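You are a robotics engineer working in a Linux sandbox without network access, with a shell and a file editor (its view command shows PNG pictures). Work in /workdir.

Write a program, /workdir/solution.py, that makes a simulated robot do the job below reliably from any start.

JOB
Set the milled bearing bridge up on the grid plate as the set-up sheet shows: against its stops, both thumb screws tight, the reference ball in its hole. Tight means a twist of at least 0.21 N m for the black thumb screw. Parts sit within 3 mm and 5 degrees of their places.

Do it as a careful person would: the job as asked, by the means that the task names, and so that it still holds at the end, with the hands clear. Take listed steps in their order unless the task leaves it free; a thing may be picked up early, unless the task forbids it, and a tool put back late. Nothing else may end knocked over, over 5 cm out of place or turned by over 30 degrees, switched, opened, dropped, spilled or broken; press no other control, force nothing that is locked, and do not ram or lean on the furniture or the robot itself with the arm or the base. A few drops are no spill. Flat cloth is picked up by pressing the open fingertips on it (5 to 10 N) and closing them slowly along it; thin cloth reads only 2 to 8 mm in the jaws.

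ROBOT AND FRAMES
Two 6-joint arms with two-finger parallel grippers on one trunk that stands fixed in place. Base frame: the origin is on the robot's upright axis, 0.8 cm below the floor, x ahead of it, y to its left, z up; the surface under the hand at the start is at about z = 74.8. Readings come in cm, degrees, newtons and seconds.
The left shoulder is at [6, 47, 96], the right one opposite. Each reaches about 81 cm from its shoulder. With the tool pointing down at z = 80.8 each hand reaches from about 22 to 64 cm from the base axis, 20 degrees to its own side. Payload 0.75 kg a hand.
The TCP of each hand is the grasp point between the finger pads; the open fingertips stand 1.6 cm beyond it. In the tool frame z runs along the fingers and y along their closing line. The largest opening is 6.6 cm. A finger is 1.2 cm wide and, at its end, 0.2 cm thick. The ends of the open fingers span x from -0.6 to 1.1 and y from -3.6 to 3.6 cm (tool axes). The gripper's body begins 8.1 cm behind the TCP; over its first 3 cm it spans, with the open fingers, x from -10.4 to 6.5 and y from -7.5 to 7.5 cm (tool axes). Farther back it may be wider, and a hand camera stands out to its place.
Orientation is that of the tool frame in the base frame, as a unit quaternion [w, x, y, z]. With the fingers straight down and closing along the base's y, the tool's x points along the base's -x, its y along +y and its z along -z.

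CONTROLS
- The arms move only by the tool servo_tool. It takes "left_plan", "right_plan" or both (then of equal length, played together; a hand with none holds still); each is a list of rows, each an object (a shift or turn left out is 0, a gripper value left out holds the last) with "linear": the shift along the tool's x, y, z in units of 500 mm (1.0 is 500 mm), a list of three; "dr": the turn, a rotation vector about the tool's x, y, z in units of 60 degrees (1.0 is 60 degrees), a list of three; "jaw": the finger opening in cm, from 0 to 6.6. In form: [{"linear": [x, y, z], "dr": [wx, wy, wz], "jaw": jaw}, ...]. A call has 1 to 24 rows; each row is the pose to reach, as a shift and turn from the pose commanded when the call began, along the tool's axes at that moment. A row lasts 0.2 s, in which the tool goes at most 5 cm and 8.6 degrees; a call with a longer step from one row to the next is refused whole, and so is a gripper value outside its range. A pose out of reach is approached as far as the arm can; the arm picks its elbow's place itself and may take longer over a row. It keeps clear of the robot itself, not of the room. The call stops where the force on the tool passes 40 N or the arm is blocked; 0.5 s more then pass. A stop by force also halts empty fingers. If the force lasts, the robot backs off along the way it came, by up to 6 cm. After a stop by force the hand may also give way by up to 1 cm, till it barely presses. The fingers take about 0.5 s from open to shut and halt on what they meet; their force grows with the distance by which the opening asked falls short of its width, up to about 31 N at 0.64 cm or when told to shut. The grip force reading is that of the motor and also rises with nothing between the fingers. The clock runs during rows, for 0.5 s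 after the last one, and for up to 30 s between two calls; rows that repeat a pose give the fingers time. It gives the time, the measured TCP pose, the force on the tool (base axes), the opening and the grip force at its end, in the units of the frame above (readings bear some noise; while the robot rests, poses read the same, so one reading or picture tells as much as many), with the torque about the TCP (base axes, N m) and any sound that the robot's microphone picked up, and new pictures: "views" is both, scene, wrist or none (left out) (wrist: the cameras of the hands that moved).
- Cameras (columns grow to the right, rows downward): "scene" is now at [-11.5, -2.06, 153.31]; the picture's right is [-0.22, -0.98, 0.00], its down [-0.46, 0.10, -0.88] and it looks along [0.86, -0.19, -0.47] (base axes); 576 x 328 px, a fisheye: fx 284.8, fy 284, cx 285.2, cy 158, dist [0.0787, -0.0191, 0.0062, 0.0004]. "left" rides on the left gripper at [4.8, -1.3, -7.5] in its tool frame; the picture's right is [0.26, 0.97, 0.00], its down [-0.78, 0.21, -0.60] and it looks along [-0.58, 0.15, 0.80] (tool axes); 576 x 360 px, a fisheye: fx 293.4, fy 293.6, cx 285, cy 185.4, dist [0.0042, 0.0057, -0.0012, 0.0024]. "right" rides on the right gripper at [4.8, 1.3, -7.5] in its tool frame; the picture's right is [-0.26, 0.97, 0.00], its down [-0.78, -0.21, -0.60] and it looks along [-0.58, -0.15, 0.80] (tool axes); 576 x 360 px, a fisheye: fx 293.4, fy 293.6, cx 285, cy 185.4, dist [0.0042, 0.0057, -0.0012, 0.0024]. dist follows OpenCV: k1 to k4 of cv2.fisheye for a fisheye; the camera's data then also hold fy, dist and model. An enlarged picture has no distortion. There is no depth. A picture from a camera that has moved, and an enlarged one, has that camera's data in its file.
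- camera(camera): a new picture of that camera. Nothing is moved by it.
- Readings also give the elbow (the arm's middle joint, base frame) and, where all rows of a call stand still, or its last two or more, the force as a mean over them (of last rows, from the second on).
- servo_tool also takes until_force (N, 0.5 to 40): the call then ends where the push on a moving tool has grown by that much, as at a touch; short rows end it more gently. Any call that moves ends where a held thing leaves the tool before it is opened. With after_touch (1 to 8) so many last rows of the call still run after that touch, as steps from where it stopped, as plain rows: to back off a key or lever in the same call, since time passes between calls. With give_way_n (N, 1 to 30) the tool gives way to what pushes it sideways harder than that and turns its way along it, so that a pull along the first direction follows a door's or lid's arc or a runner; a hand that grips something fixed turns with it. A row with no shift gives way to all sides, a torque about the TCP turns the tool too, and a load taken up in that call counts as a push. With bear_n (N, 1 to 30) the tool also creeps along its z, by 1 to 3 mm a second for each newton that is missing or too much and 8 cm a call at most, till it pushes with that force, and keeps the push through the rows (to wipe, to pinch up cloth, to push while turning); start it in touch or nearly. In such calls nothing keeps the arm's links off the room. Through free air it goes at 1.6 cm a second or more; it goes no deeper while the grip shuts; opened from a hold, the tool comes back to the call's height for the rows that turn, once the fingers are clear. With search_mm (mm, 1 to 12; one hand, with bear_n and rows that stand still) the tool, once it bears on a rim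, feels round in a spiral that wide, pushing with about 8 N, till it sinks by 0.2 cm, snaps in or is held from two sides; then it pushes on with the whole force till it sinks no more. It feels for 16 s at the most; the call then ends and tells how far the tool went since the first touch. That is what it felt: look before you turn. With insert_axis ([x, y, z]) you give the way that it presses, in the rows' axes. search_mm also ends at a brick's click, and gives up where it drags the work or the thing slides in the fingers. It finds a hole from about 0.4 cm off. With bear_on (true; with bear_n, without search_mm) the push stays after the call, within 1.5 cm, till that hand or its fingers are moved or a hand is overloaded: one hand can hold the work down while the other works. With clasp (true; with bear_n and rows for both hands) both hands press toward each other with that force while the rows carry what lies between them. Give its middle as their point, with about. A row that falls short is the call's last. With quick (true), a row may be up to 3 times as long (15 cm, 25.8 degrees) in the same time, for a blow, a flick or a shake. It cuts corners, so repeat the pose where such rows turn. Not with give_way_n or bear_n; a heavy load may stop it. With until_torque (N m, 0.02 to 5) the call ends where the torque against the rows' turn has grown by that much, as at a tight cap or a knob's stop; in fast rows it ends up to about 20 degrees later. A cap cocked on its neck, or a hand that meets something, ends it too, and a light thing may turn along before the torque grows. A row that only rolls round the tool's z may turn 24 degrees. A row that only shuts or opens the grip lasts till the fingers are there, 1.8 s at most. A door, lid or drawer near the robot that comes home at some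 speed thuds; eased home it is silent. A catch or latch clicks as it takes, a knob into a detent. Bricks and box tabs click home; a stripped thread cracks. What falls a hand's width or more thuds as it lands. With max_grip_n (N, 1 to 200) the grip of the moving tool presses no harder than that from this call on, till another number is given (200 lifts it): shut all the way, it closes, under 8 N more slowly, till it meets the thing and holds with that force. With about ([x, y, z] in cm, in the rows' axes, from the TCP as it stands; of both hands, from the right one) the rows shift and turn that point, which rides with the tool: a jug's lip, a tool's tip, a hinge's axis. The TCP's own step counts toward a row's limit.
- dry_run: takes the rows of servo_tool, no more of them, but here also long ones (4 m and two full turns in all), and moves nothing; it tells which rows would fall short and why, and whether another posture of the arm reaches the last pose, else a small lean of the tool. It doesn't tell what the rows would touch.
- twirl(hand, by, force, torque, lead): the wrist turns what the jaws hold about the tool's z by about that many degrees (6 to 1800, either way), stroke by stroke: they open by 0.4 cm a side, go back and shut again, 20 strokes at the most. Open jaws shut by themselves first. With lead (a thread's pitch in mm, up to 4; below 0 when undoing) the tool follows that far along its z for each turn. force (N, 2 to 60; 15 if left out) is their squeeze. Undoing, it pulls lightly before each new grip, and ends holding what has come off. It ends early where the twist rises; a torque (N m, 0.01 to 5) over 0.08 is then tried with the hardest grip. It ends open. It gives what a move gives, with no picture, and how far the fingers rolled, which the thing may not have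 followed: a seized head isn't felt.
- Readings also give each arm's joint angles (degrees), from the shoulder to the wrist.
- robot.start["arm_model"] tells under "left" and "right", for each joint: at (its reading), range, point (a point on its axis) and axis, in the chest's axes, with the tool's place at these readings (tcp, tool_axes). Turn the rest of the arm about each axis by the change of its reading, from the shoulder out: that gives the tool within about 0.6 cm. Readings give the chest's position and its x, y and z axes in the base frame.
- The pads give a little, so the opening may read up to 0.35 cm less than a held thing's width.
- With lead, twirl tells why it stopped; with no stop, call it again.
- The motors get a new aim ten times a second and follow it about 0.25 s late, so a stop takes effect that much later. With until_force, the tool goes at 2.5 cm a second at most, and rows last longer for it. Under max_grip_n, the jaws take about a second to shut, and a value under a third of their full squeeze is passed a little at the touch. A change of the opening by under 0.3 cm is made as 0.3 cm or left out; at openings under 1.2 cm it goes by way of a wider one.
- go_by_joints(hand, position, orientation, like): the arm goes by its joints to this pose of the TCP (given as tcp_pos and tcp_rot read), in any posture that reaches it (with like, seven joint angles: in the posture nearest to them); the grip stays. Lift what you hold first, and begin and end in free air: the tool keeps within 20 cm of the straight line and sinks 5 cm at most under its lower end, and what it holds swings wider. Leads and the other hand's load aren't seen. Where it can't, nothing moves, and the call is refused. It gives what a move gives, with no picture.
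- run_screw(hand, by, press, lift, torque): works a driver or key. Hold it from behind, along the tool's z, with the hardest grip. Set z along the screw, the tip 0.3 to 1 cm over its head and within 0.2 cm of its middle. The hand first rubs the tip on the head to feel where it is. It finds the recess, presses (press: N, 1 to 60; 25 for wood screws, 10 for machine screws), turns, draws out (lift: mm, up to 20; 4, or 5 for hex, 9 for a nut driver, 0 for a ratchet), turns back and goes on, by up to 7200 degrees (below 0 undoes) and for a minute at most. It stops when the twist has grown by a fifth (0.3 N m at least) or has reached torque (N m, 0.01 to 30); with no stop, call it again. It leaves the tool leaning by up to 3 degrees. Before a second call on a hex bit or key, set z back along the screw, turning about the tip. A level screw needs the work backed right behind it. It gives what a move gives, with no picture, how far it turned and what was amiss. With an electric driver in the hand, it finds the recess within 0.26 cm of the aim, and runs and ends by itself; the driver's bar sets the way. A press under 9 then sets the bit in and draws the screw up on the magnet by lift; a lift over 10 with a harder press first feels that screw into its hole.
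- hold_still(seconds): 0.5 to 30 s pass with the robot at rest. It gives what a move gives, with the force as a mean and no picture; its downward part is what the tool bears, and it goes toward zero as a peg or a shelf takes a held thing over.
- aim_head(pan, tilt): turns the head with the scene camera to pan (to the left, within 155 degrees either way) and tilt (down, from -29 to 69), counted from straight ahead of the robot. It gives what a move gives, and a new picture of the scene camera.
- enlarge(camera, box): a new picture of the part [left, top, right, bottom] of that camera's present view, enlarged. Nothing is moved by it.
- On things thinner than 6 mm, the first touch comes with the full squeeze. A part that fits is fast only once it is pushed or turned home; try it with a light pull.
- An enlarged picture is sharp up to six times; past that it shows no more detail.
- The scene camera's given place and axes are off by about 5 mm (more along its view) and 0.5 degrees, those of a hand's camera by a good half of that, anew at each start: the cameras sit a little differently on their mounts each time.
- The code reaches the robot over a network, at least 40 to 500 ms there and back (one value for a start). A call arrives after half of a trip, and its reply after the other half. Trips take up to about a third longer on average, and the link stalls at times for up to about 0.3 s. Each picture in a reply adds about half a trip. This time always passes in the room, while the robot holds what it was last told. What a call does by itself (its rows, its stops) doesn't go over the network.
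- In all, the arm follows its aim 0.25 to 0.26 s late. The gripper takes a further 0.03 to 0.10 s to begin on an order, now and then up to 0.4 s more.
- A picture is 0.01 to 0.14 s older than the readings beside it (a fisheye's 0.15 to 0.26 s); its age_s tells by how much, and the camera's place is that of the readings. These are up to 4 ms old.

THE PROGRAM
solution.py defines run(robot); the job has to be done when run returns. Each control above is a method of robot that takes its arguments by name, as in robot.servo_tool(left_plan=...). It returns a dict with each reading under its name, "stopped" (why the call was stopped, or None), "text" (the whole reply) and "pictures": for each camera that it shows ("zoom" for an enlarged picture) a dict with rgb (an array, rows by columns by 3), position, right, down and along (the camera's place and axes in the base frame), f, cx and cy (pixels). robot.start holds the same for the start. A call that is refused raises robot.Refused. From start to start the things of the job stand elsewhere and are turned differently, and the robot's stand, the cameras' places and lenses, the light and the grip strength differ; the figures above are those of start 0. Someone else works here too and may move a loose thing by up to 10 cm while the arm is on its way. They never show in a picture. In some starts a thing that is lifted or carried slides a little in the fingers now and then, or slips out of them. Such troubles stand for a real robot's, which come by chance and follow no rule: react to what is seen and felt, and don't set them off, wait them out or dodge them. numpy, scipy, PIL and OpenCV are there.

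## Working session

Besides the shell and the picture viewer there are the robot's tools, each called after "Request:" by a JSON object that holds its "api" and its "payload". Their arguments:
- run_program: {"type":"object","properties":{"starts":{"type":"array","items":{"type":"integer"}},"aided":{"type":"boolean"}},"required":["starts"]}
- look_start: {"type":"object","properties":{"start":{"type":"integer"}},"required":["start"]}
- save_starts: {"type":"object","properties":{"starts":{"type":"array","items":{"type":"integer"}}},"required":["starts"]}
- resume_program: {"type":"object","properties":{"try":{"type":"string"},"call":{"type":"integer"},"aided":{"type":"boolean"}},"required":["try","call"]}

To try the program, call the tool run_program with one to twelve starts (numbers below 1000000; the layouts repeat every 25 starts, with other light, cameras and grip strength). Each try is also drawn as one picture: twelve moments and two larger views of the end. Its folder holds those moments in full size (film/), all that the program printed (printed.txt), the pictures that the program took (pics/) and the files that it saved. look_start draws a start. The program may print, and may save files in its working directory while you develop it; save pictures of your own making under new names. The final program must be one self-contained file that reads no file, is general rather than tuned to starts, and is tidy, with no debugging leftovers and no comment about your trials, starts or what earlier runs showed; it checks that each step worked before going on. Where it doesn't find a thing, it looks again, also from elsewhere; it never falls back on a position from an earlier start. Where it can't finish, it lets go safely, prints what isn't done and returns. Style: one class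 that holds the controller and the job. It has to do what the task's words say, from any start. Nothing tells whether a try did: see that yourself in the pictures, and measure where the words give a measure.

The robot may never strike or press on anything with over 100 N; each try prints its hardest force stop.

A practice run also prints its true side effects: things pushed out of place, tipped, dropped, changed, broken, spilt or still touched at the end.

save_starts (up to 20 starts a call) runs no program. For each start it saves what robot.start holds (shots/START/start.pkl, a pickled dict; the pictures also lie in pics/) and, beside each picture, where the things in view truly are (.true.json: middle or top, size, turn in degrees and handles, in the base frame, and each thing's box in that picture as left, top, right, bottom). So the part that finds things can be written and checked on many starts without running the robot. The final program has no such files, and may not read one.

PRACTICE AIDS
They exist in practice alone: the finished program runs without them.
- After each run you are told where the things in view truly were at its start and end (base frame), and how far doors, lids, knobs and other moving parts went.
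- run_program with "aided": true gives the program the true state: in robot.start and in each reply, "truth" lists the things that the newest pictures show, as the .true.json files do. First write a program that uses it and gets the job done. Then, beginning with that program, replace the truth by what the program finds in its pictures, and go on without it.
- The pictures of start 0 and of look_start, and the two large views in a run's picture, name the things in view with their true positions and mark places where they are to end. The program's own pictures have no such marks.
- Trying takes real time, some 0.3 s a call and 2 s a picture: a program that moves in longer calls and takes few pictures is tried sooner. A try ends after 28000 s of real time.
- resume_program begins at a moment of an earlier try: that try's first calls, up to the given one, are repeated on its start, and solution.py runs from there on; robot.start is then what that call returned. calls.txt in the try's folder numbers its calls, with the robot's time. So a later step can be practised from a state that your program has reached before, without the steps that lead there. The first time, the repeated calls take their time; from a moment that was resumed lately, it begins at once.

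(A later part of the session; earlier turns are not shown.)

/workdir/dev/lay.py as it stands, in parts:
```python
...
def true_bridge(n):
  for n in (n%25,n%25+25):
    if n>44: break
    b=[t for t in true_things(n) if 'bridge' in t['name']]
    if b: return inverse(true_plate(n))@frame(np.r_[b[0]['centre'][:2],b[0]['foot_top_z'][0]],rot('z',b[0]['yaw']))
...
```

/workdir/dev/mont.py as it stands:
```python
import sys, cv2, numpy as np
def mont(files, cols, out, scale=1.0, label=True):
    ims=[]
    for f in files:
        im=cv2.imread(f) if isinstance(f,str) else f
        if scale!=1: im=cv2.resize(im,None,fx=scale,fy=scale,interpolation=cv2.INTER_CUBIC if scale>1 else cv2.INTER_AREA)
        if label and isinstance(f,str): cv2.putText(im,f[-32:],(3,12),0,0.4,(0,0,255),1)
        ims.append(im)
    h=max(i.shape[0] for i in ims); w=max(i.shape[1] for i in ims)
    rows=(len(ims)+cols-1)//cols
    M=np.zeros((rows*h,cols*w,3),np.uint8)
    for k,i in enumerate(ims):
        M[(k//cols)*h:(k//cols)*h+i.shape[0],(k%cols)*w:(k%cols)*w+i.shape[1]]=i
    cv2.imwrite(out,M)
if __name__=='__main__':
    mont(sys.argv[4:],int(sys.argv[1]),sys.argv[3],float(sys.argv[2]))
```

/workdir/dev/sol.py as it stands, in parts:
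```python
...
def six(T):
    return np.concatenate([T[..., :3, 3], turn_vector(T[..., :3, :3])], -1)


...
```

```bash
cd /workdir && sed -n 1010,1516p solution.py
```

```text
    def spot(self, arm, part, doubt):
        """Measures where a part rests."""
        part.last = part.pose
        part.pose = self.look_at(arm, part, part.pose, [doubt, doubt, 0.15, 1.5, 1.5, 3], pivot_of(part))
        if part.pose is None:
            raise RuntimeError(f"the {part.kind} is not where it was expected")

    def spot_in_hand(self, arm, part):
        """Measures how a part sits in the fingers."""
        pose = self.look_at(arm, part, self.tool(arm) @ part.in_hand, [0.18, 0.08, 0.18, 1.5, 5, 1.5],
                            inverse(part.in_hand) @ frame(TIPS / 2))
        if pose is None:
            raise RuntimeError(f"the {part.kind} is not seen in the fingers")
        part.in_hand = inverse(self.tool(arm)) @ pose

    def hover(self, point, distance, tilts):
        """Brings the nearest hand that can see the point over it, and gives that arm; None if neither can."""
        for arm, tilt in product(sorted(self.hands(), key=lambda arm: length(arm.root[:3, 3] - point)), tilts):
            T = self.vantage(arm, point, 0, tilt, 0, distance)
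            if T is not None:
                self.travel(arm, T, OPEN)
                return arm
        return None

    def overview(self, points):
        """An enlarged picture from the head's camera, with the arms out of its way."""
        for arm in self.arms:
            self.park(arm)
        return self.zoom(self.scene, points)

    def survey(self, near):
        """Pictures of the bench, nearest to that place first: from the head's camera, then from the hands'."""
        def places(us, vs):
            return sorted((np.array([u, v, 0.0]) for u in us for v in vs), key=lambda place: length(place - near))

        for place in places((-27, 0, 27), (-8,)) + places((-36, -12, 12, 36), (-24,)) + places((-50, -14, 14, 50), (-2,)):
            yield self.overview([place])
        for place in places((-30, -10, 10, 30), (-18, 2)):
            arm = self.hover(place, 24, (-10, -30, -50))
            if arm:
                yield self.snap(arm)

    def candidates(self, shot, part, count):
        """Poses in which the picture shows a part like this one that is not known yet, the surest first.

        A part that has not been seen so far is looked for in its holder, a lost one in any pose.
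        """
        kind, form, lost = part.kind, part.shape, part.last is not None
        heights = {(STORED[kind], STORED[kind])}
        if lost:
            heights |= {(part.goal[2, 3], 0), (PLUGGED.get(kind, 0), 0)}
        stances = [(frame([0, 0, height], rot("z", yaw)), ground)
                   for height, ground in heights for yaw in range(0, 1 if kind in ROUND else 360, 10)]
        if lost:
            for ground in (BENCH, 0, 3.2):
                stances += [(pose, ground) for pose in rests(kind, ground, 10)]
                stances.append((frame((ground - form.corners[:, 2].min()) * UP), ground))
            stances += [(frame((PLUGGED.get(kind, 1) + 0.7) * UP, rot("z", yaw) @ rot("y", tilt) @ rot("z", -yaw)), 0)
                        for yaw in range(0, 360, 30) for tilt in (10, 22)]

        def wanted(places, ground):
            beside = distance_to([self.fixed[0], *self.fixed[2:]], places * [1, 1, 0] - [0, 0, 1.5])
            return (places[:, 1] < 8.5 + 6 * lost) & ((not lost) | (beside > -1 if ground == BENCH else beside < 1))

        def apart(A, B):
            return length(at(A, form.skin) - at(B, form.skin)).max()

        known = [other for other in self.parts if other.pose is not None]
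        doubt = [0.3, 0.3, 0.3, 6, 6, 6] if lost else [0.25, 0.25, 0.05, 0, 0, 5]
        tried, fits = [], []
        for merit, pose, ground in sightings(form, stances, shot, wanted):
            if merit < 0.5 or len(tried) > count + 3:
                break
            if all(apart(pose, other) > 2.5 for other in tried) and distance_to(known, at(pose, form.middle)) > 0.8:
                tried.append(pose)
                thing = body(form, pose)
                fits.append(fit_body(thing, [shot], doubt, [body(GROUND, frame([0, 0, ground])), *known], pivot_of(thing)))
        return [fit.pose for fit in sorted(fits, key=lambda fit: -fit.merit - 0.25 * fit.shown) if fit.merit > 0.57]

    def confirm(self, part, shot):
        """Looks again at a part that was sighted in this picture, and forgets it if it is not there.

        A lost part is measured from close by; one in its holder only needs a picture that does not cut it off.
        """
        middle = at(part.pose, part.shape.middle)
        if part.last is not None:
            arm = self.hover(middle, 19, (15, 30, -15, -40))
            part.pose = arm and self.look_at(arm, part, part.pose, [0.3, 0.3, 0.8, 5, 5, 5],
                                             pivot_of(part, shot.pose[:3, :3]), 0.5)
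        elif shot.camera == "scene" and not inside(shot, pixels(shot, at(part.pose, part.shape.skin)), 20).all():
            part.pose = None
            poses = self.candidates(self.overview([middle]), part, 1)
            part.pose = next((pose for pose in poses if self.vacant(part, pose)), None)

    def find(self, parts):
        """Looks for these parts till all are found or there is nowhere left to look from."""
        for shot in self.survey(np.zeros(3) if parts[0].last is None else parts[0].last[:3, 3]):
            for kind in SHAPES:
                missing = [part for part in parts if part.kind == kind and part.pose is None]
                for pose in self.candidates(shot, missing[0], len(missing)) if missing else ():
                    if missing and self.vacant(missing[0], pose):
                        missing[0].pose = pose
                        self.confirm(missing[0], shot)
                        missing = [part for part in missing if part.pose is None]
            if all(part.pose is not None for part in parts):
                return
        for part in parts:
            if part.pose is None and part.last is None:
                part.last = np.eye(4)

    def review(self, parts):
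        """Measures parts on the plate with the head's camera. One that it does not show there is lost."""
        shot = self.overview(GRID)
        for part in parts:
            fit = fit_body(part, [shot], [0.15, 0.15, 0.03, 1, 1, 2], self.bodies(part), pivot_of(part))
            part.last, part.pose = part.pose, fit.pose if fit.merit > 0.4 else None

    # ------------------------------------------------------------ planning

    def rate(self, arm, part, tools, balls):
        """What each pose of the tool costs: more near a joint's limit or an obstacle, and infinity beyond."""
        ease = np.minimum(comfort(self.joints(arm, tools)), comfort(self.joints(arm, raised(tools, 5))))
        room, reached = np.zeros(ease.shape), ease > STRAIN
        balls = np.broadcast_to(balls, ease.shape + balls.shape[-2:])
        room[reached] = clearance(self.bodies(part) + self.fences, tools[reached], balls[reached])
        effort = np.where(ease > 0, (1 - ease / 14).clip(0), 7 - ease)
        return np.where(room > 0.05, effort + (1.6 - 4 * room).clip(0), np.inf)

    def bench_places(self, part):
        spots = [spot for spot in np.array(list(product((-20, 0, 20), (-16,), (0,))))
                 if all(length((other.pose[:3, 3] - spot)[:2]) > 12 for other in self.parts
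                        if other.pose is not None and other is not part)]
        return [frame(spot) @ pose for spot in spots for pose in rests(part.kind, BENCH, 30)]

    def spare_holes(self, part):
        """Where a part can be plugged in for a while: in the plate's first row, or in an emptied hole of its rack."""
        if part.kind not in PLUGGED:
            return []
        poses = np.array([frame(hole + [0, 0, PLUGGED[part.kind]], rot("z", yaw)) for name, hole in HOLES.items()
                          if name[1] == "1" for yaw in range(0, 1 if part.kind in ROUND else 360, 15)]
                         + [other.home for other in self.parts if other.home is not None
                            and other.kind in RACKED and part.kind in RACKED])
        others = self.bodies(part)[len(self.fixed):]
        return list(poses[distance_to(others, at(poses, part.shape.skin)).min(1) > 0.4])

    def route(self, part):
        """The first leg of the easiest way to the part's goal, with the whole way's cost (infinite if there is none).

        Where no hand can take it there at once, it is set down on the way and taken again. A clamp may
        be left swung aside over the bridge, as its screw then pulls it into line.
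        """
        def rated(pose, arms, grips):
            tools = alike(part.kind, pose)[:, None] @ np.array([grip.pose for grip in grips])
            balls = np.array([grip.balls for grip in grips])
            return np.concatenate([self.rate(arm, part, tools, balls).min(0) for arm in arms])

        swings = [0, -15, 15, -25, 25, -35, 35] if part.kind == "clamp" else [0]
        carriers = [arm for arm in self.arms if arm.load is part]
        ways = self.hands(), part.grips
        first = (carriers, [grip_at(inverse(part.in_hand), carriers[0].gap, 0)]) if carriers else ways
        effort = np.array([3 + grip.cost for _, grip in product(*ways)])
        start = 0 if carriers else rated(part.pose, *ways) + effort
        stations, costs, legs = [], [], []
        for more, enough in ((lambda _: part.goal @ frame(R=rot("z", swings)), 8),
                             (self.spare_holes, 22), (self.bench_places, np.inf)):
            for pose in more(part):
                stations.append(pose)
                costs.append(rated(pose, *ways))
                legs.append(rated(pose, *first) if carriers else costs[-1])
            to_go = np.full(len(stations), np.inf)
            to_go[:len(swings)] = [5 + abs(swing) / 10 if swing else 0 for swing in swings]
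            for _ in range(3):
                to_go = np.minimum(to_go, (costs + effort + (costs + to_go[:, None]).min(0)).min(1))
            total = start + np.array(legs) + to_go[:, None]
            if total.min() < enough:
                break
        station, way = np.unravel_index(total.argmin(), total.shape)
        arm, grip = list(product(*first))[way]
        return Record(cost=total.min(), part=part, arm=arm, grip=grip, place=stations[station])

    def pinch(self, part):
        """Any arm and grip at all that can lift a part from where it has fallen; None if there are none."""
        turns = np.array([pointing(heading, tilt) @ rot("z", roll) for heading, tilt, roll
                          in product(range(0, 360, 15), (10, 28, 42, 54), range(-80, 81, 20))])
        choices = []
        for arm, piece, along, reach in product(self.hands(), part.shape.solids, (0, -0.4, 0.4), (0.25, 0.8)):
            size, widths = np.ptp(piece.corners, axis=0), np.ptp(turns[:, :, 1] @ at(part.pose, piece.corners).T, axis=1)
            point = piece.middle + along * size * (size == size.max())
            tools = frame(at(part.pose, point), turns) @ frame([0, 0, reach] - TIPS)
            for k in np.flatnonzero((widths < widths.min() + 0.5) & (comfort(self.joints(arm, tools)) > STRAIN)):
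                skew = widths[k] - widths.min()
                grip = grip_at(inverse(part.pose) @ tools[k], widths.min(), 2 * skew + 5 * abs(along) - reach, skew + 0.6)
                if clearance([part], tools[k], grip.balls) > 0.1:
                    choices.append((self.rate(arm, part, tools[[k]], grip.balls)[0] + grip.cost, arm, grip))
        cost, *choice = min(choices, key=lambda entry: entry[0], default=[np.inf])
        return choice if cost < np.inf else None

    def stance(self, arm, part, pose, grip, balls):
        """Of the part's poses that are alike, the one that the hand holds most easily with this grip."""
        poses = alike(part.kind, pose)
        tools = poses @ grip
        twist = np.abs(self.joints(arm, tools)[:, [3, 5]]).sum(1)
        return poses[np.argmin(np.minimum(self.rate(arm, part, tools, balls), 9) + twist / 300)]

    def stroke(self, part):
        """The arm and grip that turn a screw farthest at one go, and the headings that they pass, clockwise."""
        choices = []
        for arm, grip in product(self.hands(), [grip for grip in grips_for(part.kind) if grip.cost < 1.9]):
            headings = bearing(part.goal[:3, 3] - arm.root[:3, 3]) + np.arange(70, -71, -7)
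            cost = self.rate(arm, part, part.goal @ frame(R=rot("z", headings)) @ grip.pose, grip.balls)
            choices += [(cost[first:first + count].max() + grip.cost + 25 / count, arm, grip, headings[first:first + count])
                        for count in range(3, 12) for first in range(len(headings) - count + 1)]
        cost, *choice = min(choices, key=lambda entry: entry[0] + abs(entry[3].mean() - bearing(-entry[1].root[:3, 3])) / 500)
        if cost == np.inf:
            raise RuntimeError("no hand can turn the screw")
        return choice

    # ------------------------------------------------------------ handling the parts

    def straddle(self, arm, part, grip):
        """Brings the open fingers down round a part, after a close look at it."""
        T, arm.wide = part.pose @ grip.pose, grip.opening
        above = max(at(part.pose, part.shape.corners)[:, 2].max() - at(T, grip.balls[:, :3])[:, 2].min(), 0)
        self.travel(arm, raised(T, above + 1.5), arm.wide)
        self.spot(arm, part, 0.35)
        T = part.pose @ grip.pose
        self.settle(arm, raised(T, above + 0.35), TIPS, 0.06 if arm.wide == OPEN else 0.25)
        self.sink(arm, T[2, 3], short=np.clip(above / 2, 0.3, 0.5))

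    def take(self, arm, part, grip):
        """Grips the part and lifts it out. One that leans in its hole is set upright first, as it would jam."""
        arm.fix = np.eye(4)
        part.pose = self.stance(arm, part, part.pose, grip.pose, grip.balls)
        self.straddle(arm, part, grip)
        self.jaws(arm, 0)
        pose, part.pose, T = part.pose, None, self.tool(arm)
        if abs(arm.gap + 0.15 - grip.width) > 0.4:
            raise RuntimeError(f"the fingers closed to {arm.gap:.1f} cm on the {part.kind}")
        arm.load, part.in_hand = part, inverse(T) @ pose
        if 4 < lean(pose) < 33:
            foot = at(pose, -0.8 * UP)
            T = nudge(np.r_[foot, lean(pose) * unit(np.cross(pose[:3, 2], UP))]) @ frame(-foot) @ T
        try:
            self.glide(arm, T, raised(T, 1.5 - part.shape.corners[:, 2].min()), pace=0.4)
        except RuntimeError:
            arm.load = None
            raise

    def release(self, arm, pose):
        """Opens the fingers and lifts them off the part, which stays at that pose."""
        part, arm.load = arm.load, None
        part.pose = pose
        self.jaws(arm, arm.wide)
        self.glide(arm, raised(self.tool(arm), 3.0))

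    def carry(self, arm, part, place, offset):
        """Carries the held part to that offset from the place and measures how it sits in the fingers.

        Gives the tool's pose for the part at the place.
        """
        place = self.stance(arm, part, place, inverse(part.in_hand), hand_balls(arm.wide))
        T = frame(offset) @ place @ inverse(part.in_hand)
        behind = 4.5 * unit(T[:3, 2] * [1, 1, 0]) if part.kind == "screw" else np.zeros(3)
        self.travel(arm, frame(-behind) @ T)
        if arm.gap < 0.6:
            raise RuntimeError(f"the {part.kind} has left the fingers")
        self.check_grid(arm)
        self.spot_in_hand(arm, part)
        T = place @ inverse(part.in_hand)
        if comfort(self.joints(arm, T)) < 2 * STRAIN or clearance(self.bodies(part), T, hand_balls(arm.gap)) < -0.2:
            raise RuntimeError(f"the {part.kind} has slid too far in the fingers")
        return T

    def enter(self, arm, T):
        """Dips the held part's tip into the hole whose rim it meets when the tool is at T."""
        tip, q = at(arm.load.in_hand, arm.load.shape.corners[:, 2].min() * UP), self.joints(arm, T)
        way = at(self.tool(arm, q + SHOULDER), tip) - at(self.tool(arm, q), tip)
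        ahead, across = 0.16 * np.cross(T[:3, 1], UP), 0.16 * T[:3, 1]

        def depth():
            return at(T, tip)[2] - at(self.tool(arm), tip)[2]

        for aside in (0, -ahead, across, -across, ahead):
            self.settle(arm, frame(0.5 * way / way[2] - 0.1 * UP + aside) @ T, tip, 0.1, way=way)
            for wanted in (0.55, 0.85):
                self.dip(arm, (depth() - wanted) / way[2])
                if arm.wrench[2] > 4.5:
                    break
                if depth() >= 0.3:
                    return
        raise RuntimeError(f"the {arm.load.kind} did not enter its hole")

    def put(self, arm, part, place):
        """Brings the held part to the place, sets it in and looks whether it is there."""
        final = np.allclose(place, part.goal)
        if final and part.kind == "bridge":
            T = self.carry(arm, part, place, [0.4, -0.4, 3.4])
            self.settle(arm, frame([0.4, -0.4, 2.35]) @ T, part.in_hand[:3, 3], 0.15)
            self.sink(arm, T[2, 3] + 0.5)
            self.lay_against_stops(arm, part)
        elif final and part.kind == "screw":
            place = raised(place, THREAD)
            self.lead_through(arm, self.carry(arm, part, place, 6.2 * UP), self.clamp_of(part))
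        elif part.kind in PLUGGED and lean(place) < 1:
            depth = -part.shape.corners[:, 2].min() - PLUGGED[part.kind]
            T = self.carry(arm, part, place, (depth + 1.4) * UP)
            self.enter(arm, raised(T, depth))
            if part.kind not in RACKED:         # the others slide home by their own weight, where a push may jam them
                self.sink(arm, T[2, 3] - 0.1, 3)
        else:
            self.sink(arm, self.carry(arm, part, place, 1.8 * UP)[2, 3] - 0.1, 1)
        self.release(arm, place)
        self.spot(arm, part, 0.12)
        if final and part.kind == "bridge":
            self.review([part])

    def lay_down(self, arm):
        """Lays the held part on the bench as it sits in the fingers. It has to be looked for afterwards."""
        part, balls = arm.load, hand_balls(arm.wide)
        tools = np.array([frame(place[:3, 3], pointing(heading, tilt)) for place in self.bench_places(part)[::4]
                          for heading in range(0, 360, 20) for tilt in range(-30, 51, 10)])
        tools[:, 2, 3] += BENCH - at(tools @ part.in_hand, part.shape.corners)[..., 2].min(1)
        T = tools[np.argmin(self.rate(arm, part, tools, balls) + at(tools @ part.in_hand, [part.shape.middle])[:, 0, 2])]
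        self.travel(arm, raised(T, 2))
        self.sink(arm, T[2, 3], short=2)
        part.last = T @ part.in_hand
        self.release(arm, None)

    def lay_against_stops(self, arm, part):
        """Lays the held bridge on its supports so that it just leans on the pins, which a firm push would tilt."""
        T = frame([-0.03, 0.04, 0]) @ part.goal @ inverse(part.in_hand)
        for attempt in range(8):
            self.settle(arm, raised(T, 0.3), part.in_hand[:3, 3], 0.08, 0.5)
            self.sink(arm, T[2, 3], 2)
            if np.abs(stop_gaps(part.goal, self.tool(arm) @ part.in_hand) + 0.03).max() < 0.07 + 0.01 * attempt:
                return

    def clamp_of(self, screw):
        return min((part for part in self.parts if part.kind == "clamp"),
                   key=lambda part: length(part.goal[:3, 3] - screw.goal[:3, 3]))

    def lead_through(self, arm, T, clamp):
        """Leads the held screw through its clamp, and on to the tool's pose T at the start of the thread."""
        seen = self.look_at(arm, clamp, clamp.pose, [0.12, 0.12, 0.15, 1.5, 1.5, 3], pivot_of(clamp))
        clamp.pose = clamp.pose if seen is None else seen
        aside = at(clamp.pose, [3, 0, 4.2]) - at(clamp.goal, [3, 0, 4.2])
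        self.enter(arm, frame(aside + 4.2 * UP) @ T)
        self.sink(arm, T[2, 3] + 2.9)
        self.glide(arm, raised(T, 2.2), raised(T, 1.5), pace=0.3)
        clamp.pose = clamp.goal
        self.sink(arm, T[2, 3] - 0.1, 2)

    def tighten(self, part):
        """Runs a thumb screw down till it withstands the twist, then pulls it up and tries it twice more.

        Tells whether it took the thread at all.
        """
        arm, grip, headings = self.stroke(part)
        part.pose = frame(part.pose[:3, 3], rot("z", headings[0]))
        self.straddle(arm, part, grip)
        height, advance = part.pose[2, 3], PITCH * np.ptp(headings) / 360

        def arc(heading, jaw, push=0):
            swing = wrap(heading - bearing((self.tool(arm) @ inverse(grip.pose))[:3, 0]))
            turns = rot("z", np.linspace(heading - swing, heading, int(abs(swing) / 7.2) + 2)[1:])
            path = self.joints(arm, frame([*part.goal[:2, 3], height], turns) @ grip.pose)
            return [(aim, jaw) for aim in aims_along(arm.q, path)[1:] + yielding(path, -push * UP)]

        limits, twists = [TWIST, 2 * TWIST, 2 * TWIST] * 2 + [TWIST], []
        for count in range(int(1.6 * THREAD / advance) + len(limits)):
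            self.play(arm, [(arm.aim, 0)])
            stopped = self.play(arm, arc(headings[-1], 0, 2 * (count < 3)), until_torque=limits[0])
            twists.append(arm.wrench[5])
            if stopped:
                self.jaws(arm, arm.wide)
                self.steady(arm)
            friction = min(np.median(twists), 0.12)
            if stopped or twists[-1] - friction > TWIST or limits[0] > TWIST:
                limits.pop(0)
            if not limits:
                break
            height = max(height - advance, part.goal[2, 3])
            self.play(arm, [(arm.aim, arm.wide)] + arc(headings[0], arm.wide))
        arm.load = part
        self.release(arm, frame([*part.goal[:2, 3], height]))
        self.spot(arm, part, 0.12)
        proud = part.pose[2, 3] > part.goal[2, 3] + 0.3
        if proud != bool(limits):
            raise RuntimeError("the screw did not come tight on its clamp")
        return not proud

    def recover(self):
        """Brings the hands clear after a setback. What is still held stays in the fingers."""
        for arm in self.arms:
            if arm.load and arm.gap < 0.6:
                arm.load.last, arm.load = self.tool(arm), None
            if not arm.parked:
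                if not arm.load:
                    self.jaws(arm, arm.wide)
                self.rise(arm)
                self.steady(arm)

    # ------------------------------------------------------------ the job

    def in_place(self, part):
        off = inverse(part.goal) @ part.pose
        if part.kind == "bridge":
            return np.abs(stop_gaps(part.goal, part.pose) + 0.03).max() < 0.17 and abs(off[2, 3]) < 0.25 and lean(off) < 2.5
        rise = THREAD + 0.3 if part.kind == "screw" else 0.3
        return (length(off[:2, 3]) < 0.4 and -0.4 < off[2, 3] < rise and lean(off) < 5
                and (part.kind in ROUND or abs(bearing(off[:3, 0])) < 42))

    def advance(self, spare):
        """Takes one of these like parts a leg nearer to their goal, one that has left its holder first.

        One that has no way there is laid on the open bench. Tells whether anything could be done.
        """
        held = [arm.load for arm in self.arms if arm.load]
        known = [part for part in spare if part.pose is not None]
        strays = [part for part in known if part.pose is not part.home]
        for parts in [held] if held else [strays, known]:
            leg = min(map(self.route, parts), key=lambda leg: leg.cost, default=None)
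            if leg and leg.cost < np.inf:
                leg.grip.cost += 0.7        # stays if the leg fails, so that another grip is tried next
                if not held:
                    self.take(leg.arm, leg.part, leg.grip)
                self.put(leg.arm, leg.part, leg.place)
                leg.grip.cost -= 0.7
                return True
        if held:
            self.lay_down(leg.arm)
            return True
        for part in strays:
            choice = self.pinch(part)
            if choice:
                self.take(choice[0], part, choice[1])
                self.lay_down(choice[0])
                return True
            part.last, part.pose = part.pose, None
        return False

    def step(self, kind, goal):
        """Does one step of the sheet, and goes on trying till a part of that kind is seen at the goal."""
        spare = [part for part in self.parts if part.kind == kind and not part.done]
        for part in spare:
            part.goal = goal
        dead_ends, problem = 0, f"the {kind} does not stay in its place"
        for _ in range(16):
            try:
                missing = [part for part in spare if part.pose is None]
                if missing and not any(arm.load for arm in self.arms):
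                    self.find(missing)
                for part in spare:
                    if part.pose is not None and self.in_place(part) and (kind != "screw" or self.tighten(part)):
                        part.done = True
                        return
                dead_ends += not self.advance(spare)
            except RuntimeError as trouble:
                problem = trouble
                self.recover()
            if dead_ends > 2:
                raise RuntimeError(f"no {kind} was found that a hand can bring to its place")
        raise RuntimeError(problem)

    def prepare(self):
        """Finds the plate and the parts, and learns the arms."""
        self.find_plate()
        for arm in self.arms:
            self.learn_arm(arm)
        if not self.hands():
            raise RuntimeError("neither hand's camera found the plate")
        self.find(self.parts)
        for part in self.parts:
            part.home = part.pose
        for kinds in (RACKED, ("clamp",), ("screw",)):
            poses = [part.pose for part in self.parts if part.kind in kinds and part.pose is not None]
            self.fixed += [holder(kinds[0], poses)] if poses else []

    def withdraw(self):
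        """Lays down what is still held and takes both hands clear."""
        for arm in self.arms:
            if arm.load:
                self.lay_down(arm)
        for arm in self.arms:
            self.park(arm)

    def run(self):
        steps = list(SHEET)
        try:
            self.prepare()
            for kind, _, goal in SHEET:
                self.step(kind, goal)
                steps.pop(0)
        except RuntimeError as trouble:
            print(f"Stopped: {trouble}.")
        try:
            self.withdraw()
        except RuntimeError as trouble:
            print(f"The hands are not clear: {trouble}.")
        for kind, where, _ in steps:
            print(f"Not done: the {kind} at {where}.")
        if not steps:
            print("The bridge is set up as the sheet shows.")


def run(robot):
    SetUp(robot).run()
```

```bash
cd /workdir && cat dev/lay.py | head -40; ls shots/5 shots/5/pics; cat dev/viz.py | head -50; cat dev/e6.py; cat dev/build.sh; ls dev/src
```

```text
from viz import *
import json
def true_things(n):
    import glob
    if n>=100: 
        t=load(f'017_start{n}')['log'][0]['r']['truth']; return t['things'] if isinstance(t,dict) else t
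    return json.load(open(f'/workdir/shots/{n}/pics/000_scene.true.json'))['things']
def true_plate(n):
    T=true_things(n); b=[t for t in T if t['name']=='reference ball'][0]
    loc={'reference ball':[(-21.3,1.35)],'yellow clamp':[(23.6,.28),(23.6,5.7)],'black thumb screw':[(35.0,.28),(35.0,5.7)]}
    P=frame(R=rot('z',b['yaw'])); P[:3,3]=np.r_[b['centre'][:2],b['foot_top_z'][1]]-at(P,[-21.3,1.35,5.65])
    A=[];B=[]
    for t in T:
        if t['name'] in loc:
            c=np.array(loc[t['name']]); l=at(inverse(P),t['centre'])[:2]; A.append(c[length(c-l).argmin()]); B.append(t['centre'][:2])
    A=np.array(A)@[1,1j];B=np.array(B)@[1,1j]; r=((B-B.mean())*np.conj(A-A.mean())).sum(); r/=abs(r); o=B.mean()-r*A.mean()
    return frame([o.real,o.imag,P[2,3]],rot('z',np.degrees(np.angle(r))))
def true_bridge(n):
  for n in (n%25,n%25+25):
    if n>44: break
    b=[t for t in true_things(n) if 'bridge' in t['name']]
    if b: return inverse(true_plate(n))@frame(np.r_[b[0]['centre'][:2],b[0]['foot_top_z'][0]],rot('z',b[0]['yaw']))
def start(n): return pickle.load(open(f'/workdir/shots/{n}/start.pkl','rb'))
ALL=list(range(45))+[100,103,106,107,111,115,112,118,119,113]
if __name__=='__main__':
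    for n in ALL:
        P=true_plate(n); B=true_bridge(n)
        if length(P[:2,3]-[57.5,-2])>5.5: print(n,P[:3,3].round(1),bearing(P[:3,0]).round(1),'bridge',None if B is None else (six(B)[[0,1,5]].round(1),'boss at',at(P@B,[2,0,0]).round(1)))
shots/5:
pics
start.pkl

shots/5/pics:
000_left.json
000_left.png
000_left.true.json
000_right.json
000_right.png
000_right.true.json
000_scene.json
000_scene.png
000_scene.true.json
import sol, pickle, time, sys
from sol import *
from mont import mont
np.set_printoptions(suppress=True,linewidth=200,precision=3)
def load(run):
    import glob
    D=pickle.load(open(glob.glob(f'/workdir/runs/{run}*/log.pkl')[0] if 'start' not in str(run) else f'/workdir/runs/{run}/log.pkl','rb'))
    return D
def live(shots):
    import copy
    out=[]
    for s in shots:
        s=copy.copy(s); s.rgb=(cv2.imdecode(s.rgb,1) if s.rgb.ndim<3 else s.rgb).astype(np.float32); out.append(s)
    return out
def draw(shot,things,screens=(),k=1.0,gamma=0.7,flip=None,count=260):
    im=(255*(shot.rgb[...,::-1]/255.)**gamma).astype(np.uint8)
    im=cv2.resize(im,None,fx=k,fy=k,interpolation=cv2.INTER_CUBIC)
    for t in things:
        line=trace(t,shot,[s for s in screens if s is not t],count)
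        if len(line.spots)==0: continue
        o,f=edge_offsets(line,2)
        for p,g in zip(line.spots,f&(abs(o)<1.5*(0.4+0.008*line.scale))):
            cv2.circle(im,tuple((((p+.5)*k-.5)*16).astype(int).tolist()),14,(0,255,0) if g else (255,0,255),-1,cv2.LINE_AA,4)
    if flip or (flip is None and shot.camera!='scene'): im=im[::-1,::-1].copy()
    return im
class Full(Dev):
    def prepare(s): super().prepare(); say('plate',six(inverse(s.base)),[len(a.views) for a in s.arms]); checkpoint(s,'p')
    def step(s,kind,goal): super().step(kind,goal); checkpoint(s,sum(p.done for p in s.parts)-1)
def run(robot):
    job=Full(Logged(robot)); JOB.append(job)
    try: job.run(); job.call('camera',camera='scene')
    except Exception: print(traceback.format_exc()[-900:])
    dump(job)
#!/bin/bash
# usage: build.sh [experiment file]
cd /workdir
cat dev/src/*.py > dev/sol.py
cp dev/sol.py solution.py
if [ -n "$1" ]; then cat dev/harness.py "$1" >> solution.py; fi
python3 -m py_compile solution.py
00_head.py
10_geom.py
20_shapes.py
30_vision.py
40_fit.py
45_grips.py
50_control.py
60_see.py
70_job.py
```

```bash
cd /workdir/dev && python3 lay.py; cat harness.py; python3 - <<'E'
from lay import *
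for n in range(25):
    B=true_bridge(n); print(n, None if B is None else six(B)[[0,1,5]].round(1))
E
```

```text
0 [56.7  4.5 76.9] -75.5 bridge (array([ 29.4, -14.7, -26.5]), 'boss at', array([ 49.4, -29.6,  74.8]))
3 [57.3  3.5 75.9] -76.7 bridge (array([ 16.7, -20.7, -17.3]), 'boss at', array([ 40.9, -19.5,  73.8]))
5 [ 40.5 -42.7  76.4] -125.5 bridge None
6 [ 65.  -12.8  76.1] -78.5 bridge (array([ 16.5, -21.8, -17.5]), 'boss at', array([ 46.8, -35.3,  74.1]))
7 [ 62.  -10.   76.6] -86.7 bridge (array([ 26.8, -12.5,  15.7]), 'boss at', array([ 51.7, -39.4,  74.4]))
11 [ 33.4 -75.5  76.4] -134.4 bridge (array([ 15.9, -19.4, -23.6]), 'boss at', array([  6.5, -73.9,  74.2]))
14 [ 39.1 -43.2  76.6] -128.3 bridge (array([ 25.5, -20.2,  -7.7]), 'boss at', array([  6. , -52.1,  74.5]))
15 [ 54.7 -23.4  75.2] -102.8 bridge (array([ 15. , -18.1, -26.2]), 'boss at', array([ 32.4, -35.6,  73.1]))
20 [ 32.3 -47.6  76.6] -137.0 bridge None
23 [58.3 -8.2 75.6] -89.8 bridge (array([ 27.1, -19.2, -20.2]), 'boss at', array([ 38.5, -37.3,  73.4]))
25 [ 61.7 -14.8  76.4] -75.6 bridge (array([ 29.4, -14.7, -26.5]), 'boss at', array([ 54.4, -48.9,  74.2]))
28 [57.3  3.5 75.4] -76.7 bridge (array([ 16.7, -20.7, -17.3]), 'boss at', array([ 40.9, -19.5,  73.3]))
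29 [ 40.4 -43.3  76.4] -127.6 bridge (array([ 20.1, -21. ,  14.5]), 'boss at', array([ 10.7, -48.3,  74.3]))
30 [ 40.5 -42.7  76.1] -125.5 bridge None
34 [65.4 -9.5 76.4] -89.1 bridge (array([ 29.7, -13.4,  -2.9]), 'boss at', array([ 52.3, -41.4,  74.2]))
36 [ 56.8 -10.   76.8] -89.4 bridge (array([ 15.9, -19.4, -23.6]), 'boss at', array([ 36.7, -27.9,  74.6]))
38 [ 39.  -41.7  76.6] -128.1 bridge (array([ 14.2, -22.6,  38. ]), 'boss at', array([ 12.4, -40.9,  74.5]))
41 [ 39.6 -40.7  76.4] -123.7 bridge (array([ 26.2, -13.7,  13.8]), 'boss at', array([ 13. , -56.7,  74.3]))
100 [ 61.7 -14.8  76.1] -75.5 bridge (array([ 29.4, -14.7, -26.5]), 'boss at', array([ 54.4, -48.9,  74. ]))
103 [ 61.9 -16.   76.4] -76.7 bridge (array([ 16.7, -20.7, -17.3]), 'boss at', array([ 45.5, -39. ,  74.2]))
115 [ 54.7 -23.4  75.4] -102.8 bridge (array([ 15. , -18.1, -26.2]), 'boss at', array([ 32.4, -35.6,  73.3]))
112 [ 41.4 -42.3  75.4] -125.9 bridge (array([23.5, -8. ,  2.9]), 'boss at', array([ 20. , -58.3,  73.4]))

# ================= development harness
import pickle, time, traceback, copy, builtins
np.set_printoptions(suppress=True, linewidth=220, precision=2)
LINES=[]
def say(*a): LINES.append(' '.join(str(x) for x in a))
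class Logged:
    def __init__(s, robot, n0=0): s.robot=robot; s.start=robot.start; s.Refused=robot.Refused; s.log=[]; s.n=n0; s.last=dict(robot.start); s.wait={}
    def __getattr__(s, name):
        def f(**kw):
            t=time.time(); s.n+=1; r=getattr(s.robot,name)(**kw); s.last.update(r); w=s.wait.setdefault(name,[0,0]); w[0]+=1; w[1]=round(w[1]+time.time()-t,1)
            s.log.append(dict(name=name,kw=kw,r={k:v for k,v in r.items() if k!='pictures'},n=s.n))
            extra=[l for l in r['text'].split('\n') if not l.startswith(('time_s','left_','right_','chest','head pan','left joints','right joints','stops so far'))]
            if (extra and name=='servo_tool') or r['stopped']: say('   !!#%d'%s.n,name,str(r['stopped'])[:70],[x for x in extra if not x.startswith('stop')])
            return r
        return f
KEEP=[]
def keep(tag,job,**kw):
    def small(v):
        if isinstance(v,(list,tuple)): return [small(x) for x in v]
        if hasattr(v,'rgb'):
            v=copy.copy(v); v.rgb=cv2.imencode('.jpg',v.rgb.astype(np.uint8),[1,97])[1]; v.__dict__.pop('cache',None); return v
        if hasattr(v,'pose') and hasattr(v,'shape'): return body(v.shape,v.pose.copy())
        return copy.deepcopy(v)
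    KEEP.append(dict(tag=tag,n=job.robot.n,**{k:small(v) for k,v in kw.items()}))
def checkpoint(job,name):
    d={k:v for k,v in job.__dict__.items() if k!='robot'}
    pickle.dump((job.robot.n,d),open('cp_%s.pkl'%name,'wb')); say('CHECKPOINT',name,'call',job.robot.n,'t',job.robot.last['time_s'])
def restore(robot,path):
    n,d=pickle.load(open(path,'rb')); job=object.__new__(Dev); job.__dict__.update(d); job.robot=Logged(robot,n); job.note(robot.start); JOB.append(job)
    for p in job.parts: p.shape,p.grips=SHAPES[p.kind],grips_for(p.kind)
    return job
def dump(job):
    say(job.robot.wait,'cpu %.0f'%time.process_time())
    pickle.dump(dict(log=job.robot.log,keep=KEEP,state={k:v for k,v in job.__dict__.items() if k!='robot'}),open('log.pkl','wb')); open('trace.txt','w').write('\n'.join(LINES)+'\n')
JOB=[]; TAG=['']
_fit_body=fit_body
def fit_body(thing,shots,doubt,screens=(),pivot=None):
    f=_fit_body(thing,shots,doubt,screens,pivot)
    if TAG[0]:
        kind=[k for k in SHAPES if SHAPES[k] is thing.shape][0]; m=thing.shape.middle
        say('   fit[%d]'%len(KEEP),TAG[0],kind,'pose',f.pose[:3,3],'d',at(f.pose,m)-at(thing.pose,m),turn_vector(f.pose[:3,:3]@thing.pose[:3,:3].T).round(1),'merit %.2f'%f.merit)
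        keep(TAG[0],JOB[0],shots=shots,kind=kind,prior=thing.pose,pose=f.pose,doubt=doubt,screens=list(screens),pivot=pivot,merit=f.merit)
    return f
class Dev(SetUp):
    def st(s,arm,*a): say('  #%d'%s.robot.n,*a,'gap',arm.gap,'F',(s.base[:3,:3]@arm.wrench[:3]).round(0))
    def spot(s,arm,part,*a): TAG[0]='spot'; super().spot(arm,part,*a)
    def spot_in_hand(s,arm,part): TAG[0]='hand'; super().spot_in_hand(arm,part)
    def candidates(s,shot,part,count):
        TAG[0]='find' if part.last is not None else ''; t=time.process_time(); got=super().candidates(shot,part,count)
        if got: say('  #%d found'%s.robot.n,shot.camera,part.kind,'%.0fs'%(time.process_time()-t),*[six(g).round(1) for g in got])
        return got
    def confirm(s,part,shot): TAG[0]='confirm'; super().confirm(part,shot)
    def review(s,parts):
        TAG[0]='review'
        for p in parts:
            if p.kind=='bridge': say('   gaps hand',stop_gaps(p.goal,p.pose))
        super().review(parts)
    def lay_down(s,arm): say('#%d LAY DOWN'%s.robot.n); super().lay_down(arm)
    def check_grid(s,arm):
        T=s.tool(arm); shot=super().check_grid(arm); m=match_grid(shot,*dark_spots(shot),shot.pose,(4,2))
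        say('   grid',m and (int(m.used.sum()),round(float(m.error),2)),'shift',s.tool(arm)[:3,3]-T[:3,3]); return shot
    def dip(s,arm,angle):
        T=s.tool(arm); super().dip(arm,angle); s.st(arm,'dip %.2f'%angle,s.tool(arm)[:3,3]-T[:3,3],'tip',at(s.tool(arm)@arm.load.in_hand,arm.load.shape.corners[:,2].min()*UP))
    def settle(s,arm,T,point,*a,**kw):
        misses=[]; g=s.glide
        def glide(*b,**k): g(*b,**k); m=at(T,point)-at(s.tool(arm),point); y=unit(T[:2,1]); misses.append(np.array([y@m[:2],y[1]*m[0]-y[0]*m[1],m[2]]))
        s.glide=glide
        try: super().settle(arm,T,point,*a,**kw)
        finally: del s.glide; s.st(arm,'settle',*misses,'turn',turn_vector(T[:3,:3]@s.tool(arm)[:3,:3].T).round(1),'q',arm.q.round(0))
    def sink(s,arm,height,*a,**k):
        T=s.tool(arm)
        try: super().sink(arm,height,*a,**k)
        finally: s.st(arm,'sink',s.tool(arm)[:3,3]-[*T[:2,3],height])
    def jaws(s,arm,jaw,**k):
        T=s.tool(arm); super().jaws(arm,jaw,**k); s.st(arm,'jaws',round(jaw,1),s.tool(arm)[:3,3]-T[:3,3])
    def take(s,a,part,g):
        say('#%d TAKE'%s.robot.n,part.kind,a.name,'tilt %.0f width %.1f cost %.1f'%(np.degrees(np.arccos(-g.pose[2,2])),g.width,g.cost),six(part.pose).round(1)); super().take(a,part,g)
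    def put(s,a,part,P): say('#%d PUT'%s.robot.n,part.kind,six(P).round(1)); super().put(a,part,P)
    def lay_against_stops(s,a,part): super().lay_against_stops(a,part); say('   gaps held',stop_gaps(part.goal,s.tool(a)@part.in_hand))
    def in_place(s,part):
        r=super().in_place(part)
        if part.kind=='bridge' and part.pose[2,3]>0: say('   gaps seen',stop_gaps(part.goal,part.pose),r)
        return r
    def stroke(s,part): a,g,h=super().stroke(part); say('#%d TURN'%s.robot.n,a.name,h[[0,-1]],'tilt %.0f'%np.degrees(np.arccos(-g.pose[2,2]))); return a,g,h
    def play(s,arm,rows,**k):
        T=s.tool(arm); r=super().play(arm,rows,**k)
        if 'until_torque' in k:
            tr=[t for t in s.robot.last.get('truth',[]) if 'screw' in t['name']]; tr=sorted(tr,key=lambda t:length(t['centre']-arm.told[:3,3]))[:1]
            say('    #%d stroke'%s.robot.n,round(k['until_torque'],2),r,'turned %.0f'%turn_vector(s.tool(arm)[:3,:3]@T[:3,:3].T)[2],arm.wrench[3:],s.robot.last[arm.name+'_finger_force'],[(t['yaw'],t['centre'][2]) for t in tr])
        return r
    def recover(s): say('#%d TROUBLE'%s.robot.n,traceback.format_exc().split('\n')[-2]); super().recover()
def steps(job,first,last=12):
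    try:
        if first<0: job.prepare(); say('plate',six(inverse(job.base)),[len(a.views) for a in job.arms]); checkpoint(job,'p')
        for k in range(max(first,0),last):
            job.step(SHEET[k][0],SHEET[k][2]); checkpoint(job,k)
    except Exception: print(traceback.format_exc()[-900:])
    dump(job)
0 [ 29.4 -14.7 -26.5]
1 [ 30.4 -13.2  -6.2]
2 [ 28.  -15.7  33.4]
3 [ 16.7 -20.7 -17.3]
4 [ 20.1 -21.   14.5]
5 None
6 [ 16.5 -21.8 -17.5]
7 [ 26.8 -12.5  15.7]
8 [ 22.3 -10.6  -5.6]
9 [ 29.7 -13.4  -2.9]
10 [ 24.3 -22.2  10.9]
11 [ 15.9 -19.4 -23.6]
12 [23.5 -8.   2.9]
13 [ 14.2 -22.6  38. ]
14 [ 25.5 -20.2  -7.7]
15 [ 15.  -18.1 -26.2]
16 [ 26.2 -13.7  13.8]
17 [ 16.4 -21.2  11.2]
18 [ 22.4 -13.3  43.4]
19 [ 31.4 -10.   25.3]
20 None
21 [ 17.3 -17.6  -6.9]
22 [ 19.  -18.   -4.9]
23 [ 27.1 -19.2 -20.2]
24 [ 21.9 -15.4  -0.5]
```

```bash
cd /workdir && for f in dev/e{7,8,9,10,11,12}.py; do echo "=== $f"; head -c 1300 $f; done; ls runs | sed 's/_start/ /' | awk '{a[$1]=a[$1]" "$2} END{for(k in a) print k":"a[k]}' | sort; ls runs/027_start29 runs/009_start14 runs/004_start14; grep -l dry_run dev/*.py
```

```text
=== dev/e7.py
def run(robot):
    job=restore(robot,'/workdir/runs/019_start1/cp_0.pkl'); steps(job,1,9)
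=== dev/e8.py
def tighten(self, part):
        checkpoint(self,'t')
        arm, grip, headings = self.stroke(part)
        say('stroke',arm.name,headings,'tilt',np.degrees(np.arccos(-grip.pose[2,2])))
        part.pose = frame(part.pose[:3, 3], rot("z", headings[0]))
        self.straddle(arm, part, grip)
        height, twists = part.pose[2, 3], []
        advance = PITCH * np.ptp(headings) / 360
        hard=0
        for k in range(30):
            arc = self.joints(arm, frame([*part.goal[:2, 3], height], rot("z", headings)) @ grip.pose)
            back = [arm.aim, *aims_along(arc[-1], arc[-2::-1])[1:]] if twists else [arm.aim]
            forth = aims_along(arc[0], arc[1:]) + yielding(arc, [0, 0, -2.0 if k<3 else 0])
            g=200
            self.play(arm, [(aim, grip.width + 1) for aim in back]+[(back[-1],0)],max_grip_n=g)
            T0=self.tool(arm); w0=arm.wrench
            self.play(arm, [(aim, 0) for aim in (*forth[1:],forth[-1],forth[-1],forth[-1])])
            twists.append(arm.wrench[5])
            P=self.tool(arm)@inverse(grip.pose)
            say('#%d'%self.robot.n,k,g,'start',(T0@inverse(grip.pose))[:3,3],'end',P[:3,3],'lag %.2f'%wrap(bearing(P[:3,0])-headings[-1]),'gap',arm.gap,self.robot.last[arm.name+'_finger_force'],'W',arm.wrench,[(t['foot_top_z'][0],t['yaw']) === dev/e9.py
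def run(robot):
    print(robot.start['time_s'],[(t['name'],t['centre'],t['yaw'],t['tilt']) for t in robot.start['truth'] if t['name'][0] in 'myrb'])
    job=restore(robot,'/workdir/runs/020_start1/cp_8.pkl'); a=job.arms[1]; print(a.q,a.aim,job.tool(a)[:3,3])
=== dev/e10.py
class Drop(Dev):
    rng=None; dropped=(); due=None
    def take(s,arm,part,grip):
        if id(part) not in s.dropped:
            s.dropped+=(id(part),)
            if s.rng.random()<{'support':.3,'pin':.3,'bridge':.6,'clamp':.4,'screw':.4,'ball':.7}[part.kind]: s.due=int(s.rng.integers(10,45))
        super().take(arm,part,grip)
    def check_grid(s,arm): s.due=None; return super().check_grid(arm)
    def play(s,arm,rows,**k):
        if arm.load and s.due is not None:
            if s.due>len(rows): s.due-=len(rows)
            else:
                n,s.due=s.due,None; kind=arm.load.kind
                super().play(arm,rows[:n]); T=s.tool(arm); super().play(arm,[(arm.aim,min(arm.gap+1,6.6))]*4+[(arm.aim,0)]*5)
                say('#%d DROP'%s.robot.n,kind,T[:3,3].round(1),'gap',arm.gap); raise RuntimeError('dropped')
        return super().play(arm,rows,**k)
    def overview(s,points):
        shot=super().overview(points)
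        if s.tell:
            s.tell,kind=None,s.tell; s.call('camera',camera='scene')
            say('   TRUE',*[(at(s.base,t['centre']).round(1),t['tilt'],round(wrap(t['yaw']+bearing(s.base[:3,0])))) for t in s.robot.last['truth'] if kind in t['name']])
        return shot
    tell=None
    def find(s,parts): s.tell=parts[0].kind if len(parts)<4 else === dev/e11.py
def run(robot):
    job=Dev(Logged(robot)); JOB.append(job)
    try:
        job.find_plate(); arm=job.arms[1]; job.learn_arm(arm); checkpoint(job,'a')
        bench=at(inverse(job.base),[0,0,BENCH])[2]; print('bench %.1f'%bench,len(arm.views))
        def pose(x,y,z,h,t,roll=0): return job.base@frame([x,y,bench+z],pointing(h,t)@rot('z',roll))@frame(-TIPS)
        def dry(T):
            D=inverse(job.tool(arm))@T; rows=[{'linear':(D[:3,3]/50*k/20).tolist()} for k in range(1,21)]
            r=job.robot.dry_run(right_plan=rows); say(r['text']); return r['text']
        for y,h,t in ((-30,215,50),(-36,200,48)):
            T=pose(22,y,2,h,t); say(job.joints(arm,T)); job.travel(arm,T,OPEN); s=job.snap(arm); keep('under',job,shots=[s])
            print([(x['centre'],x['yaw']) for x in job.robot.last['truth'] if 'bridge' in x['name']],end='')
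        job.jaws(arm,0); dry(pose(12,-36,2,200,48))
        job.glide(arm,job.base@frame([6,0,12])@inverse(job.base)@job.tool(arm))
        job.travel(arm,pose(22,-36,2,0,-45),0); dry(pose(12,-36,2,0,-45))
    except Exception: print(traceback.format_exc()[-600:])
    dump(job)
=== dev/e12.py
class Law(Dev):
    def tighten(s,part):
        if s.usual:
            try: super().tighten(part)
            except RuntimeError as e: print(e)
        arm=s.arms[1]; grip=grip_at(frame((0,0,1.6),pointing(0,0))@frame([0.28,0,0.9]-TIPS),2.8,0)
        h0=bearing(part.goal[:3,3]-arm.root[:3,3])+75; part.pose=frame(part.pose[:3,3],rot('z',h0-75*s.usual)); s.straddle(arm,part,grip)
        def yaw(): return min((t for t in s.robot.last['truth'] if 'screw' in t['name']),key=lambda t:length(t['centre']-arm.told[:3,3]))['yaw']
        def roll(d,jaw,n=1): s.play(arm,[(arm.aim+[0,0,0,0,0,d],jaw)]*n)
        def fine(d,n):
            s.jaws(arm,0); y=yaw(); out=[]
            for k in range(n): roll(d,0); out.append('%d:%d'%(wrap(y-yaw()),round(100*arm.wrench[5])))
            print(*out); s.jaws(arm,4.2); roll(-d*n,4.2)
        if s.usual: fine(-4,18); fine(4,28); fine(4,10)
        else:
            for k in range(11):
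                s.jaws(arm,0); y=yaw(); out=[]
                if k<8: roll(150,0); out=[wrap(y-yaw()),arm.wrench[5]]
                else:
                    for i in range(30): roll(5,0); out.append('%d:%d'%(wrap(y-yaw()),round(100*arm.wrench[5])))
                print(*out); s.jaws(arm,4.2); roll(-150,4.2)
        arm.load=part; s.release(arm,part.goal); return T003: 1
004: 14
005: 1
006: 1
007: 1
008: 1 2 4 9
009: 11 14 20 5
010: 1
011: 1
012: 1
013: 1
014: 1
015: 1
016: 1
017: 100 103 106 107 111 112 113 115 118 119
019: 1
020: 1
021: 1
022: 1
023: 1
024: 0 15 2 3 4 6 8 9
025: 0 10 112 12 15 25 3 6
026: 11 12 13 16 17 18 19 21 22 7
027: 20 29 5
028: 11 200 201 202 203 204 205 206 207 34
029: 11 203 208 209 210 211 212 213 214 215
030: 215
031: 216 217 218 219 220 221 222 223 224 225
runs/004_start14:
calls.txt
film
film.png
pics
printed.txt
solution.py

runs/009_start14:
calls.txt
film
film.png
pics
printed.txt
solution.py

runs/027_start29:
calls.txt
cp_a.pkl
film
film.png
log.pkl
pics
printed.txt
solution.py
trace.txt
dev/e11.py
```

```bash
cd /workdir && for s in 29 5 20; do echo == $s; cat runs/027_start$s/printed.txt; echo; cut -c1-900 runs/027_start$s/trace.txt; ls runs/027_start$s/pics | tail -6; done
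```

```text
== 29
bench 74.2 5
[([11.4, -46.2, 76.0], -113.0)][([11.4, -46.2, 76.0], -113.0)]
CHECKPOINT a call 17 t 36.0
[  42.07   38.04  109.43    7.96   80.99 -178.29]
[  28.22   32.78  120.53    8.85   73.17 -178.33]
  #25 jaws 0 [-0.07  0.03 -0.02] gap 0.0 F [ 4. -2.  3.]
right hand would fall short: row 9, 10, 11, 12, 13, 14, 15, 16, 17, 18, 19, 20 (row 9: the arm would meet the robot's body; short by 0.5 cm and 0.0 degrees; no clear posture reaches the last pose from here)
right hand would fall short: row 10, 11, 12, 13, 14, 15, 16, 17, 18, 19, 20 (row 10: the arm would meet the robot's body; short by 0.6 cm and 0.0 degrees; no clear posture reaches the last pose from here)
{'go_by_joints': [2, 7.0], 'aim_head': [2, 6.4], 'enlarge': [2, 3.0], 'servo_tool': [17, 89.6], 'camera': [7, 7.0], 'dry_run': [2, 0.6]} cpu 6
021_right.json
021_right.png
027_right.json
027_right.png
031_right.json
031_right.png
== 5
bench 74.5 5
[([12.1, -53.7, 75.9], -132.0)][([12.1, -53.7, 75.9], -132.0)]
CHECKPOINT a call 17 t 35.2
[  39.5    38.08  110.04    3.04   82.78 -178.08]
[  25.26   33.29  120.04    3.63   75.59 -178.05]
  #25 jaws 0 [-0.03  0.02 -0.05] gap 0.0 F [ 1. -0. -2.]
right hand would fall short: row 10, 11, 12, 13, 14, 15, 16, 17, 18, 19, 20 (row 10: the arm would meet the robot's body; short by 0.4 cm and 0.0 degrees; no clear posture reaches the last pose from here)
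right hand would fall short: row 10, 11, 12, 13, 14, 15, 16, 17, 18, 19, 20 (row 10: the arm would meet the robot's body; short by 0.5 cm and 0.0 degrees; no clear posture reaches the last pose from here)
{'go_by_joints': [2, 7.2], 'aim_head': [2, 6.8], 'enlarge': [2, 2.7], 'servo_tool': [17, 90.2], 'camera': [7, 6.9], 'dry_run': [2, 0.4]} cpu 6
021_right.json
021_right.png
027_right.json
027_right.png
031_right.json
031_right.png
== 20
Traceback (most recent call last):
  File "solution.py", line 1599, in run
    job.find_plate(); arm=job.arms[1]; job.learn_arm(arm); checkpoint(job,'a')
    ~~~~~~~~~~~~~~^^
  File "solution.py", line 926, in find_plate
    raise RuntimeError("the grid plate was not found")
RuntimeError: the grid plate was not found


{'go_by_joints': [6, 22.4], 'aim_head': [15, 66.5], 'enlarge': [20, 24.5]} cpu 8
039_zoom.json
039_zoom.png
040_scene.json
040_scene.png
041_zoom.json
041_zoom.png
```

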